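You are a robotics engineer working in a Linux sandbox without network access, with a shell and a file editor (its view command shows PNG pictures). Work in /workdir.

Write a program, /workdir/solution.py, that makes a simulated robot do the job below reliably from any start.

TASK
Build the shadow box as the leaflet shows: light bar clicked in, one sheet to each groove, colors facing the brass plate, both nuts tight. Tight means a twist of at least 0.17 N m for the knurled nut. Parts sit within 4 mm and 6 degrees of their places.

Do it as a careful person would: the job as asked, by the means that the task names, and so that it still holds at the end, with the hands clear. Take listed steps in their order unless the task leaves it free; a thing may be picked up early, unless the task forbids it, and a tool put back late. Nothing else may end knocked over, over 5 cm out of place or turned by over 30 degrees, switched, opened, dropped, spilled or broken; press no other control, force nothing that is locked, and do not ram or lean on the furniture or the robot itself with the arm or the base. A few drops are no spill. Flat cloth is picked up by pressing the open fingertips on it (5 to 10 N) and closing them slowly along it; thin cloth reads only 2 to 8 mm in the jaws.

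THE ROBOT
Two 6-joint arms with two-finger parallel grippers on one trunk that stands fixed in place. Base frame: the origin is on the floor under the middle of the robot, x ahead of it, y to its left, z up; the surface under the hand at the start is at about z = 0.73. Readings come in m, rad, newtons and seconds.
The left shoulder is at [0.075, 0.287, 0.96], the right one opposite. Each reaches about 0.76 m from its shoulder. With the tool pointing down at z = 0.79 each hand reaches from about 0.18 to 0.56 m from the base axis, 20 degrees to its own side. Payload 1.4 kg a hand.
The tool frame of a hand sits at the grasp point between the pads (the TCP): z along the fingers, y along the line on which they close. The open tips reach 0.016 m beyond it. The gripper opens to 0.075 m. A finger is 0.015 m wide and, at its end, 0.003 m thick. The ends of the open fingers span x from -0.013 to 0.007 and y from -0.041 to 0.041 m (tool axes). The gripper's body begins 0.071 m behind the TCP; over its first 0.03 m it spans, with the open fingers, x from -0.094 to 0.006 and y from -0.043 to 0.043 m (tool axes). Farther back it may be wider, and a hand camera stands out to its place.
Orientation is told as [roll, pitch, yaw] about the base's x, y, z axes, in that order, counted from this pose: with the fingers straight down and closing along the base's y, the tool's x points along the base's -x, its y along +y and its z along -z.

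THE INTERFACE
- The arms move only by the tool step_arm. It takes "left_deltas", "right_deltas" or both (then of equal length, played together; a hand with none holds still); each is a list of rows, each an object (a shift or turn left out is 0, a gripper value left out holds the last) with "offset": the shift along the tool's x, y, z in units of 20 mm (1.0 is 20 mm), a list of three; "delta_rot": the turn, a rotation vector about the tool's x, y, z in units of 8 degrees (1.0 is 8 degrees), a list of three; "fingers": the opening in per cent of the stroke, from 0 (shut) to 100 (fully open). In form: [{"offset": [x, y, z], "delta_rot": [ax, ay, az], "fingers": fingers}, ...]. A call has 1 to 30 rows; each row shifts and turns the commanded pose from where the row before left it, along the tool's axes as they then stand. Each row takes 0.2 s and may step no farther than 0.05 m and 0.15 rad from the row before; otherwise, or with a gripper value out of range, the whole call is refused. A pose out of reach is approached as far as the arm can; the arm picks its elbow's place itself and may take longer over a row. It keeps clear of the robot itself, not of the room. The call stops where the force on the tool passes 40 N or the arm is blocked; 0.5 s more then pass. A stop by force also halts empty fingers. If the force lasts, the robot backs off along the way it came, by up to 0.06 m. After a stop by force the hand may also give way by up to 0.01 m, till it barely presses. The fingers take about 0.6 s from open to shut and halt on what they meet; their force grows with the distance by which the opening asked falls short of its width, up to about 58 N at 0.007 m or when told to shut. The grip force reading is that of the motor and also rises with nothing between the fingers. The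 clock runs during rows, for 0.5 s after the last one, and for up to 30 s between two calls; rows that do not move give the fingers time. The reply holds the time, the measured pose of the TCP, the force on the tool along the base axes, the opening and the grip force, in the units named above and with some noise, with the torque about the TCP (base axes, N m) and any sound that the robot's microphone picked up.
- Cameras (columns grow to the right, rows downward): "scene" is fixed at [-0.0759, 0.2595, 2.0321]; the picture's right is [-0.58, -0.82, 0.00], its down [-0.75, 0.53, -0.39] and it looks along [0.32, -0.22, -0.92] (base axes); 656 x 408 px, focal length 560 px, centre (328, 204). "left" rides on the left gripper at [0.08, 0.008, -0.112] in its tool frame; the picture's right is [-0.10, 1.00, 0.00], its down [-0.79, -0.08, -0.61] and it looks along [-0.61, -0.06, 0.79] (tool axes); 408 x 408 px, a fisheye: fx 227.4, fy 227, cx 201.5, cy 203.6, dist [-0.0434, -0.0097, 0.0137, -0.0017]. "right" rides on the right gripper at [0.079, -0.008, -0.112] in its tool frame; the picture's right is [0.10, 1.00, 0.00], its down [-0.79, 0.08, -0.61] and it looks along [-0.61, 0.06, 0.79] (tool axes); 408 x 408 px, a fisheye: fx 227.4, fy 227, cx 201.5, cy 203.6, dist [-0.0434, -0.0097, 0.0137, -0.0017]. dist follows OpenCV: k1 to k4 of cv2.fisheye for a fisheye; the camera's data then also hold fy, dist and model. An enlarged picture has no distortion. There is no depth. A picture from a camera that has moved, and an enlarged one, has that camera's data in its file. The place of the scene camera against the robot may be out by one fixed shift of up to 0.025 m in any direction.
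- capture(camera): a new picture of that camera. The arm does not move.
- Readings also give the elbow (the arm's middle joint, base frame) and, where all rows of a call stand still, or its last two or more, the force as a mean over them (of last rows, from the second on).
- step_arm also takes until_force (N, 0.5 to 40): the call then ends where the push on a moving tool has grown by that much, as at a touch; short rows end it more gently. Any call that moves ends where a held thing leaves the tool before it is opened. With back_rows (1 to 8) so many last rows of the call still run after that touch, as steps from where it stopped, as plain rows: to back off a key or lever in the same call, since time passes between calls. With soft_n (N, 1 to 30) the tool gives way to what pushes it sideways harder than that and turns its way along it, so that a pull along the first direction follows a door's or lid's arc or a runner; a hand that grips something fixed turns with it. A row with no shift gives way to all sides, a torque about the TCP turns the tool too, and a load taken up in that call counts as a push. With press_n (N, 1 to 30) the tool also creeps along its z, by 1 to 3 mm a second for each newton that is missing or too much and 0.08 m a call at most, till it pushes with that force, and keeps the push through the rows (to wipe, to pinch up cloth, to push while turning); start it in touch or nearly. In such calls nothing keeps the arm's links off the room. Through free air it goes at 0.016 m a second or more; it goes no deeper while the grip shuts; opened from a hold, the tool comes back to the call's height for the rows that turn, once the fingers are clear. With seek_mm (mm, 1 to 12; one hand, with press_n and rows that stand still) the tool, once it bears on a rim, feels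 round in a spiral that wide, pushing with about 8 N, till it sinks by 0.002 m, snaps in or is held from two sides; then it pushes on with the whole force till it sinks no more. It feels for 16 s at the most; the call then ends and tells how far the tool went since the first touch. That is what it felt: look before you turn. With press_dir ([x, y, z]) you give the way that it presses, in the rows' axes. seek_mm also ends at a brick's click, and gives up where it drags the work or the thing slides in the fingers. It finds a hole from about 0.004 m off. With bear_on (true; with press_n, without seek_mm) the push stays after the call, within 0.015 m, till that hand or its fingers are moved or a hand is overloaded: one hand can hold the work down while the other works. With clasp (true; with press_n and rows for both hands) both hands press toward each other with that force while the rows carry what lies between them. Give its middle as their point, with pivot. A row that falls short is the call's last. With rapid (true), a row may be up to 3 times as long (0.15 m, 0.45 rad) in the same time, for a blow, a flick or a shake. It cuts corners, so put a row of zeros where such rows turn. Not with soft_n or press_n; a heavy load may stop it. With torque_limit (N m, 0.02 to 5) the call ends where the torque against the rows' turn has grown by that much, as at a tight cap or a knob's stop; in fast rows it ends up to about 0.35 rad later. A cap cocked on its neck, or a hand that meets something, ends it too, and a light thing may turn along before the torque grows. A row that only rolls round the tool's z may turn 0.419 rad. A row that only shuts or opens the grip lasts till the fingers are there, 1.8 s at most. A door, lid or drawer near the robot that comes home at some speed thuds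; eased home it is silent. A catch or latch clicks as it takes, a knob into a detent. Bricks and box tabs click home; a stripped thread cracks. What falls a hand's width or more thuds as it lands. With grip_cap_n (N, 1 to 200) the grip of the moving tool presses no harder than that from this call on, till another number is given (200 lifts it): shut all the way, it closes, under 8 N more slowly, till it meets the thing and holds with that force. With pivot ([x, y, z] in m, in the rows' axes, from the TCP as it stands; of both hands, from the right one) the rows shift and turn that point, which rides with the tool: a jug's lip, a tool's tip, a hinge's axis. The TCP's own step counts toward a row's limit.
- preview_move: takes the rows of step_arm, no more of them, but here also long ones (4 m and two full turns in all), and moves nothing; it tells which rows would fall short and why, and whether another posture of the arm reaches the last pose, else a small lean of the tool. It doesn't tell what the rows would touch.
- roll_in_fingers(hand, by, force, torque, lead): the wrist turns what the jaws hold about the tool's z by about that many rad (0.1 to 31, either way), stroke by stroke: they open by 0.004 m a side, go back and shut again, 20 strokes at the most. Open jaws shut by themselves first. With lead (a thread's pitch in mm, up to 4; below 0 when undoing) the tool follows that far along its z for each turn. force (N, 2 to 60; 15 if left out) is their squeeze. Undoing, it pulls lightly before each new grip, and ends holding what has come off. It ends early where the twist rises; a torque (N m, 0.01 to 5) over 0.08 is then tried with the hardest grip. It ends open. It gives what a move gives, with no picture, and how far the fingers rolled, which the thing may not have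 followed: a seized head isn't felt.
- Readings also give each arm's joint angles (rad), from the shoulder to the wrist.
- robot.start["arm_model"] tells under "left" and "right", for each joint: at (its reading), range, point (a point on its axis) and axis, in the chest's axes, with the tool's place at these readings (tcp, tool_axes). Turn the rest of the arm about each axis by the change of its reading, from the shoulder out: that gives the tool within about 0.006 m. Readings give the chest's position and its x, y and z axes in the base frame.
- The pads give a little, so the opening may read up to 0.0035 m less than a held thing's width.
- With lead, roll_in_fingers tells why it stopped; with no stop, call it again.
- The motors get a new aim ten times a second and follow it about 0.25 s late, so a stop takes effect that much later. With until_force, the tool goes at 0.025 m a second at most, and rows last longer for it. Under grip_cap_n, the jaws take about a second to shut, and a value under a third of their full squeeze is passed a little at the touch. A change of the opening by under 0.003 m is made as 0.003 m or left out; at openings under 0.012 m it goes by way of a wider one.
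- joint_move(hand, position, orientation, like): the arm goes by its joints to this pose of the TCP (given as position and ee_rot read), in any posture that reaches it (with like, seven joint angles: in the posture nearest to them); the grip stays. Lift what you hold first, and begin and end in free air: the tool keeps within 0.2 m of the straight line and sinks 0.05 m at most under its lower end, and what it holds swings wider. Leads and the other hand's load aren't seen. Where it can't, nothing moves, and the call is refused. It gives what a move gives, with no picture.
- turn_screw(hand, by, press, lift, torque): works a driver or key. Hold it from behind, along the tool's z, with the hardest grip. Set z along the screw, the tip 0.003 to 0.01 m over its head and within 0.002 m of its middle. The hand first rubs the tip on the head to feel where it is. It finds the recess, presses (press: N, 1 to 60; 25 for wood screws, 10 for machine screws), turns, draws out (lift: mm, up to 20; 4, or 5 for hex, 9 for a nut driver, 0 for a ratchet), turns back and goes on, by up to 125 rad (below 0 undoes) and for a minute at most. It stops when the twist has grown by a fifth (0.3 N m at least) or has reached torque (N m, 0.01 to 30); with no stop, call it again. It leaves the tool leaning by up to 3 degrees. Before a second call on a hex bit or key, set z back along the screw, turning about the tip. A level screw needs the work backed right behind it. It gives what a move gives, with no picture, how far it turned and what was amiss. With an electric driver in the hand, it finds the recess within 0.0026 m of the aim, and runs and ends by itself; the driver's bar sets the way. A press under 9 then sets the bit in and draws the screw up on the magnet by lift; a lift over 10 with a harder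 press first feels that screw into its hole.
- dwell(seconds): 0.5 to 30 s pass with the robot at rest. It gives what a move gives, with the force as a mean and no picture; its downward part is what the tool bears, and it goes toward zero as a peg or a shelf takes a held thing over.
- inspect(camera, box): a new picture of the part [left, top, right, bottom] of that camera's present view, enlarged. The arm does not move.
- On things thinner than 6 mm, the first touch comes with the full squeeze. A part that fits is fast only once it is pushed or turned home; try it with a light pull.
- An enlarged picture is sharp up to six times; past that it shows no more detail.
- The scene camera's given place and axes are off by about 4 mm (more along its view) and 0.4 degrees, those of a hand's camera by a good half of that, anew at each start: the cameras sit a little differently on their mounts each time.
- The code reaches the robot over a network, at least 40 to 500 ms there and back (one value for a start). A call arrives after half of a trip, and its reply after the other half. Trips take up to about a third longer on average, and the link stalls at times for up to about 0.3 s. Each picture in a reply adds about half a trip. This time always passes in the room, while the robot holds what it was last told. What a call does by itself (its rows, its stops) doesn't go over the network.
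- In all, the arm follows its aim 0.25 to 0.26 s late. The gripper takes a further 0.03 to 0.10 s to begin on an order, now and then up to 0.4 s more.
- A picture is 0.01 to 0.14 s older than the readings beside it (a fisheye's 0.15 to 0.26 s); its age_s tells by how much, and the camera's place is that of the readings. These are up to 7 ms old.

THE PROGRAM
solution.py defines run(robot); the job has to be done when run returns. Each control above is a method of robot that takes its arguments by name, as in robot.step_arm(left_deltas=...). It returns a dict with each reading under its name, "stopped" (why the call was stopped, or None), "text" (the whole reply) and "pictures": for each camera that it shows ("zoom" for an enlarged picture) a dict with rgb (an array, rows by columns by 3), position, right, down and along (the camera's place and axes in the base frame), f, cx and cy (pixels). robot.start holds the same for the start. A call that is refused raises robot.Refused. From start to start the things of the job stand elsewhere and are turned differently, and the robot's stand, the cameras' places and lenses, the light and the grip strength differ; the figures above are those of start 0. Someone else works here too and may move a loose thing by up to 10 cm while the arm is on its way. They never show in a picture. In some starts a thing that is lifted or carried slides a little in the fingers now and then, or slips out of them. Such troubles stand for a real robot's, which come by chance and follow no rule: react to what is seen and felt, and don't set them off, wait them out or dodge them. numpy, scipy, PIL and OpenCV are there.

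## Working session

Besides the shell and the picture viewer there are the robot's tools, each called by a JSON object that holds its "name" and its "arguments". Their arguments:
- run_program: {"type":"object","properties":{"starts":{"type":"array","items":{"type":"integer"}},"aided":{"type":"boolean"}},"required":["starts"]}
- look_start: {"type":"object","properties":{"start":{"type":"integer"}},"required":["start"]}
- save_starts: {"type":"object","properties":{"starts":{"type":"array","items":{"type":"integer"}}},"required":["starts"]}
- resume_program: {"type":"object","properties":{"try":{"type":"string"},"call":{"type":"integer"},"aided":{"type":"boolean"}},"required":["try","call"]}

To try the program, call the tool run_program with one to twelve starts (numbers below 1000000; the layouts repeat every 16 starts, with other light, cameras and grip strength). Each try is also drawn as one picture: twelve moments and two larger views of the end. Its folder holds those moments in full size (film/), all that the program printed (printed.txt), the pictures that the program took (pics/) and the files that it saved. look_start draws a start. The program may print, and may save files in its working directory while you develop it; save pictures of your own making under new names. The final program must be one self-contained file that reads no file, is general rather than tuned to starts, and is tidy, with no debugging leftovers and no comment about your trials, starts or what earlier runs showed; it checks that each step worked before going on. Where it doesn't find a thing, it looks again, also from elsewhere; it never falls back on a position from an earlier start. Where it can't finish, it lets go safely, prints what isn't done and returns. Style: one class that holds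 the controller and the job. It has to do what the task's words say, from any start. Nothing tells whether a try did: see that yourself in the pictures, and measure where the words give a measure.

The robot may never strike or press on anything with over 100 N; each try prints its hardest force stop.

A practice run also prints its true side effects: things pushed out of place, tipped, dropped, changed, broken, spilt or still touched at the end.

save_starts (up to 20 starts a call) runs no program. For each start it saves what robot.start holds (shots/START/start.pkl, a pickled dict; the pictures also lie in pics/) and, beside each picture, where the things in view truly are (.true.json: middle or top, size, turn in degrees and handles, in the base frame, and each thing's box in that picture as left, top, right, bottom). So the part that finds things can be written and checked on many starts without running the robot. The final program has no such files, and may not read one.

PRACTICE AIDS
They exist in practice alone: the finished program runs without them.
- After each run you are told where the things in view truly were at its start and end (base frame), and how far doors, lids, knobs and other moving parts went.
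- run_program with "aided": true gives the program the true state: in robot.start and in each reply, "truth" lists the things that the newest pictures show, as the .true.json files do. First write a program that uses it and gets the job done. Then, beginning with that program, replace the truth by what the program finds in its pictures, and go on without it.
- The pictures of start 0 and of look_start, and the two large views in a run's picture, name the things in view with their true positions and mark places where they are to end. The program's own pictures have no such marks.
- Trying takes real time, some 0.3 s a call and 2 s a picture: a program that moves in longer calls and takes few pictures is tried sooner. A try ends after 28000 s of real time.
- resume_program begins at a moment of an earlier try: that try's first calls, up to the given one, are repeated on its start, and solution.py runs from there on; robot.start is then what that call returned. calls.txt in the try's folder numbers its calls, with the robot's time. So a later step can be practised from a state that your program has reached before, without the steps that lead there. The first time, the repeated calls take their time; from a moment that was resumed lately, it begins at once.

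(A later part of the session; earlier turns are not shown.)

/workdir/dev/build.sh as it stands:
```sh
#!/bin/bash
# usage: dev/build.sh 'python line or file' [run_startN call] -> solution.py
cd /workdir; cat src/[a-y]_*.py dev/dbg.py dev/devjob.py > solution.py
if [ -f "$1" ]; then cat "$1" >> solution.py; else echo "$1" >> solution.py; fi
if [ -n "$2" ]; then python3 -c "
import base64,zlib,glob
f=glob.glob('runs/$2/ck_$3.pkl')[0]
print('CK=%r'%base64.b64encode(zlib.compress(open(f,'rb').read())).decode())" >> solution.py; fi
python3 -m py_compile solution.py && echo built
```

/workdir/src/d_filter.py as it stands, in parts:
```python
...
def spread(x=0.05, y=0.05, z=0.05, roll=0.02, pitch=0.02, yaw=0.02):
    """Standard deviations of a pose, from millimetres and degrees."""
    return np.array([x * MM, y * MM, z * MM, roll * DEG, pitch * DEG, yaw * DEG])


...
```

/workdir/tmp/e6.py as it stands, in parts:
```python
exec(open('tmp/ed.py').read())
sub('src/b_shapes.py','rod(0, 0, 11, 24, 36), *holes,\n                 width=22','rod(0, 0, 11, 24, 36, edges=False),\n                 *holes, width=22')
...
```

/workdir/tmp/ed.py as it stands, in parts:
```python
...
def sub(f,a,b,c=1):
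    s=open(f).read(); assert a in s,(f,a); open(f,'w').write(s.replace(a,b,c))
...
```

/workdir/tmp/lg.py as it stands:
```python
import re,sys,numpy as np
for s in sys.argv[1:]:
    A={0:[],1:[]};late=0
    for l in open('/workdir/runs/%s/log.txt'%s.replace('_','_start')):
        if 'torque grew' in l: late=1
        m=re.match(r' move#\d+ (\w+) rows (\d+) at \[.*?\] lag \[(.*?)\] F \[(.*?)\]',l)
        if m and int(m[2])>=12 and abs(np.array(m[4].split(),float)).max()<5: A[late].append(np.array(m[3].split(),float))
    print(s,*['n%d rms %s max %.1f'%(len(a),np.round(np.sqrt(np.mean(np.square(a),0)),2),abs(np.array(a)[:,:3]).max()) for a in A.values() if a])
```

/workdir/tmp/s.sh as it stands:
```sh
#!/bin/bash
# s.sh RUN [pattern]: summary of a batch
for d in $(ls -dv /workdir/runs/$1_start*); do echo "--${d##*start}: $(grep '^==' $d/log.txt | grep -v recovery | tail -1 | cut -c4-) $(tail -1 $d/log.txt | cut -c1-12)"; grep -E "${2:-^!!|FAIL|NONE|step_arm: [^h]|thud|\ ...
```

{"name": "run_program", "arguments": {"starts": [9], "aided": true}}

```text
start 9: the program ran to its end; ended at 1776 s after 831 calls; force stops 0; side effects: none; picture: runs/045_start9/film.png
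truly, at the start (base frame, m): shadow box plinth middle [0.303, 0.01, 0.813], turned -6.0 degrees; grooved side middle [0.235, 0.195, 0.801], turned -90.0 degrees; grooved side middle [0.385, 0.195, 0.801], turned -90.0 degrees; rabbit paper-cut middle [0.312, 0.328, 0.791], turned -90.0 degrees; cat paper-cut middle [0.436, 0.328, 0.791], turned -90.0 degrees; squirrel paper-cut middle [0.188, 0.328, 0.791], turned -90.0 degrees; fir paper-cut middle [0.374, 0.328, 0.791], turned -90.0 degrees; moon paper-cut middle [0.249, 0.328, 0.791], turned -90.0 degrees; front pane middle [0.385, -0.288, 0.791], turned -90.0 degrees; back board middle [0.435, -0.289, 0.791], turned -90.0 degrees; shadow box lid middle [0.222, -0.287, 0.753], turned -90.0 degrees; light bar middle [0.315, -0.265, 0.739], turned 87.0 degrees; knurled nut middle [0.431, -0.402, 0.742], turned -17.0 degrees; knurled nut middle [0.328, -0.389, 0.742], turned 90.0 degrees; woodwork tray middle [0.305, -0.288, 0.742], turned -90.0 degrees; paper-cut tray middle [0.31, 0.29, 0.742], turned -90.0 degrees
truly, at the end (base frame, m): shadow box plinth middle [0.28, 0.001, 0.813], turned -89.0 degrees; grooved side middle [0.279, 0.079, 0.805], turned -89.0 degrees; grooved side middle [0.28, -0.077, 0.805], turned 91.0 degrees; rabbit paper-cut middle [0.251, 0.001, 0.813], turned -89.0 degrees; cat paper-cut middle [0.266, 0.0, 0.813], turned -89.0 degrees; squirrel paper-cut middle [0.28, 0.001, 0.813], turned -89.0 degrees; fir paper-cut middle [0.294, 0.0, 0.813], turned -89.0 degrees; moon paper-cut middle [0.308, 0.002, 0.813], turned -89.0 degrees; front pane middle [0.237, 0.002, 0.813], turned -89.0 degrees; shadow box lid middle [0.28, 0.001, 0.889], turned -89.0 degrees; knurled nut middle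 [0.279, 0.1, 0.89], turned -99.0 degrees; knurled nut middle [0.281, -0.098, 0.89], turned 44.0 degrees; woodwork tray middle [0.305, -0.288, 0.742], turned -90.0 degrees; paper-cut tray middle [0.332, 0.289, 0.742], turned -89.0 degrees
Setback: the light bar is not where it was.
The shadow box is built.
```

```bash
cd /workdir; N=12 W=170 tmp/s.sh 045; cat tmp/seg.sh; tmp/seg.sh 045_9 'turn the plinth' 'click in' '.' 170 | head -70
```

```text
--9: put the trays back: checkpoint 831 t=1776 cpu=108 end t=1776
 see[60] left q0.19/0.18 n202 s2.3 FAIL light bar [0. 0. 0.] [-0. -0. -0.] 
!! light bar: the light bar is not where it was @fit_bar>take>set_right>pass_on>take_hold
 ?? model off: front pane [-54. 7. -0.] fir [120. -2. 0.] cat [58. -1. 0.] back board [46. 5. -0.] light bar [-7. -1. -52.] moon [57. -2. 0.] squirrel [-128. -2. 0.] rabb
 #350 step_arm: right hand out of reach, approached as far as the arm can: row 22 (row 22: the arm would meet the robot's body; short by 0.004 m and 0.017 rad)
 #759 step_arm: stopped in row 15 (left hand): the torque grew by the amount asked
 #790 step_arm: stopped in row 15 (right hand): the torque grew by the amount asked
 #815 step_arm: stopped in row 3 (left hand): the torque grew by the amount asked
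#!/bin/bash
# seg.sh RUN_START from-regex to-regex filter-regex [width]
sed -n "/$2/,/$3/p" /workdir/runs/${1/_/_start}/log.txt | grep -E "$4" | sed 's/  */ /g; s/\[ /[/g; s/ \]/]/g; s/; the commanded pose is now the measured one//; s/ 0.00\/0//g; s/\b0\.\([0-9]\)/.\1/g' | cut -c1-${5:-150}
== turn the plinth: checkpoint 108 t=154 cpu=11
 move#109 left rows 26 at [211 439 1019] lag [1.1 -.6 -.8 .2 .2 .1] F [.3 -.1 1.7] Tz .00 gap 27.8
 grip right 75.0 -> 74.9 (0 N)
 move#111 right rows 17 at [288 -261 837] lag [.5 -1.1 .6 .2 0. .1] F [.7 -.7 .7] Tz .03 gap 74.9
 watch right True -3
 front[57] light bar 86.0 58/.75 49/.53
 move#113 right rows 17 at [209 -440 1020] lag [-.9 -.3 .1 -.2 -.1 -.2] F [.7 .2 -1.2] Tz -.03 gap 74.9
 grip right 28.0 -> 28.1 (0 N)
 move#115 right rows 26 at [322 -234 787] lag [-2.5 -0. -.6 .1 .5 -0.] F [-1.4 -.8 0.] Tz -.01 gap 28.1
 see[58] right q0.83 n147 s1.2 light bar [1. 1.6 -1.1] [.03 .01 1.93] 
 move#117 right rows 5 at [326 -235 777] lag [1.9 -1.7 .1 -.6 -.1 -0.] F [.5 .7 1.] Tz -.03 gap 28.1
 see[59] right q0.84 n204 s2.1 light bar [-1.2 .2 .1] [0. -.23 .79] 
 move#119 right rows 7 at [325 -236 756] lag [.8 -.9 .1 -.3 0. .1] F [-.2 -.5 1.1] Tz -.05 gap 28.1
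 grip right .0 -> 17.7 (56 N)
 move#121 right rows 1 at [325 -235 756] lag [.1 .2 .1 -0. -.1 -0.] F [.8 .9 1.5] Tz -.01 gap 17.7
 truth#122 light bar [316 -265 838 86 90]
 move#122 right rows 13 at [325 -235 855] lag [-.6 .3 -.6 -0. -.1 .2] F [-.7 0. -.2] Tz .02 gap 17.7
 truth#123 light bar [325 -18 992 -49 102]
 truth#124 light bar [353 6 1011 -87 84]
 move#124 right rows 36 at [364 -31 996] lag [-.2 -.5 -4.7 -.8 .1 .1] F [1.6 -.7 -.1] Tz .03 gap 17.7
 grip left 16.0 -> 15.9 (0 N)
 truth#126 light bar [352 1 1015 -89 85]
 move#127 left rows 35 at [273 -9 1033] lag [1.1 -4.1 -5.8 .2 -0. -.1] F [.6 -1.7 -.3] Tz .03 gap 15.9
 see[60] left q0.19/.18 n202 s2.3 FAIL light bar [0. 0. 0.] [-0. -0. -0.] 
!! light bar: the light bar is not where it was @fit_bar>take>set_right>pass_on>take_hold
 ?? model off: front pane [-54. 7. -0.] fir [120. -2. 0.] cat [58. -1. 0.] back board [46. 5. -0.] light bar [-7. -1. -52.] moon [57. -2. 0.] squirrel [-128. -2. 0.] rabb
== before recovery ('light bar',): checkpoint 129 t=235 cpu=36
 move#130 left rows 1 at [273 -9 1033] lag [-.1 .2 -.1 -1.2 -.2 .2] F [-1. -2.3 -.1] Tz -.02 gap 15.9
 move#131 right rows 1 at [364 -31 996] lag [.3 0. -0. .1 -.1 0.] F [-.1 0. -.5] Tz -.01 gap 17.7
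 move#133 left rows 58 at [208 440 1021] lag [-2.5 -.1 .7 -.1 -.1 -0.] F [.2 -1.2 -.4] Tz -.03 gap 15.9
 truth#134 light bar [182 -414 1004 -39 91]
 move#134 right rows 26 at [211 -439 1020] lag [1.2 .7 -.2 .3 .2 -0.] F [1.3 .3 .4] Tz -.01 gap 17.7
 truth#135 light bar [353 2 1022 -106 78]
 move#135 right rows 27 at [358 -32 1006] lag [-.2 .6 1.8 .1 -.5 .1] F [-1.8 -.5 -.9] Tz .03 gap 17.7
 grip left 16.0 -> 15.9 (0 N)
 move#138 left rows 39 at [276 9 1057] lag [.7 .7 1.4 .4 .2 .1] F [.8 -.8 1.2] Tz -.02 gap 15.9
 see[61] left q0.23/.23/.80 n213 s2.8 light bar [1.2 4.4 .4] [.14 .31 -11.95] 
 move#140 left rows 11 at [297 3 1057] lag [-1.5 .5 .7 -.1 -.4 .2] F [-.2 -.7 -1.] Tz .00 gap 15.9
 see[62] left q0.80 n265 s1.5 light bar [-1.3 -1.6 -1.9] [.62 .23 .22] 
 move#142 left rows 9 at [329 8 1050] lag [-.1 .3 .8 -0. -.4 .2] F [-2.1 -.3 -.1] Tz .02 gap 15.9
 see[63] left q0.74/.74/.78 n265 s0.5 light bar [.6 0. .1] [.06 .05 -.18] 
 move#144 left rows 7 at [348 9 1043] lag [-2.5 .7 -.9 -.2 .4 .1] F [.5 1. -1.8] Tz .01 gap 15.9
 grip left .0 -> 7.8 (56 N)
 move#146 left rows 1 at [348 9 1044] lag [-.2 -0. .2 -.3 -0. -.1] F [-.8 .1 -.2] Tz .19 gap 7.8
 grip right 31.7 -> 31.7 (0 N)
 move#148 right rows 8 at [368 -60 1035] lag [.9 .8 1.2 .6 -.1 .1] F [-2.3 -.1 -.5] Tz -.02 gap 31.7
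 truth#149 light bar [352 379 967 -33 32]
 truth#150 light bar [224 455 1004 40 9]
 move#150 left rows 43 at [213 440 1019] lag [3.1 -.2 -1.2 -.4 .2 -.2] F [1.6 .3 .6] Tz .00 gap 7.8
 move#151 right rows 26 at [210 -440 1022] lag [-.2 .4 1.6 .1 .2 -.2] F [1.6 -.4 1.1] Tz -.01 gap 31.7
 truth#152 light bar [313 3 801 -89 1]
 move#152 left rows 27 at [319 16 817] lag [-.6 -1. .1 -.1 .4 .1] F [-.8 1.6 .4] Tz -.02 gap 7.8
 grip right 75.0 -> 74.9 (0 N)
 move#154 right rows 19 at [271 -154 931] lag [.7 -.5 1.7 .3 -.4 .1] F [1.3 .5 .3] Tz -.03 gap 74.9
 watch right True 75
 see[64] right q0.75 n549 s1.9 light bar [-3.1 .2 2.5] [-.05 .27 .45]; plinth [-2.2 -1. 2.1] [.01 .35 .28] .81/152 .73/397
 rel [.3 .4 40.] [-.46 -.15 .25]
 see[65] left q0.88 n334 s1.4 light bar [.6 -.2 -.3] [.23 -.12 -.3]; plinth [.7 -.4 -.2] [-.07 -.08 -.25] .90/195 .86/139
 rel [.2 .6 39.9] [-.16 -.2 .21]
 truth#157 light bar [314 3 775 -89 0]
 move#157 left rows 7 at [320 18 792] lag [1.3 .3 1.7 .1 -.4 0.] F [.9 .7 .4] Tz .00 gap 7.8
 see[66] right q0.79 n580 s2.4 light bar [-1. .2 -.9] [-.39 .1 .1]; plinth [-1.6 .5 -.9] [-.01 -.12 .04] .80/153 .82/427
 rel [.5 1.1 14.1] [-.02 .27 .1]
 see[67] left q0.91 n290 s0.9 light bar [-0. .1 -0.] [.24 -.07 -.05]; plinth [0. .1 -0.] [.07 -.02 .01] .93/195 .87/95
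 rel [.5 1.2 14.1] [.15 .22 .04]
 truth#160 light bar [312 5 769 -89 0]
 move#160 left rows 5 at [319 21 785] lag [.3 1.6 0. -.1 -.2 .1] F [.7 1.1 .8] Tz .02 gap 7.8
 off light bar [-1.5 .4 .1] [.24 -.14 .14]
 truth#161 light bar [312 4 763 -89 0]
 move#161 left rows 7 at [319 19 779] lag [-.2 .1 3.8 -.1 -.2 0.] F [-.2 .5 4.1] Tz -.03 gap 7.8
```

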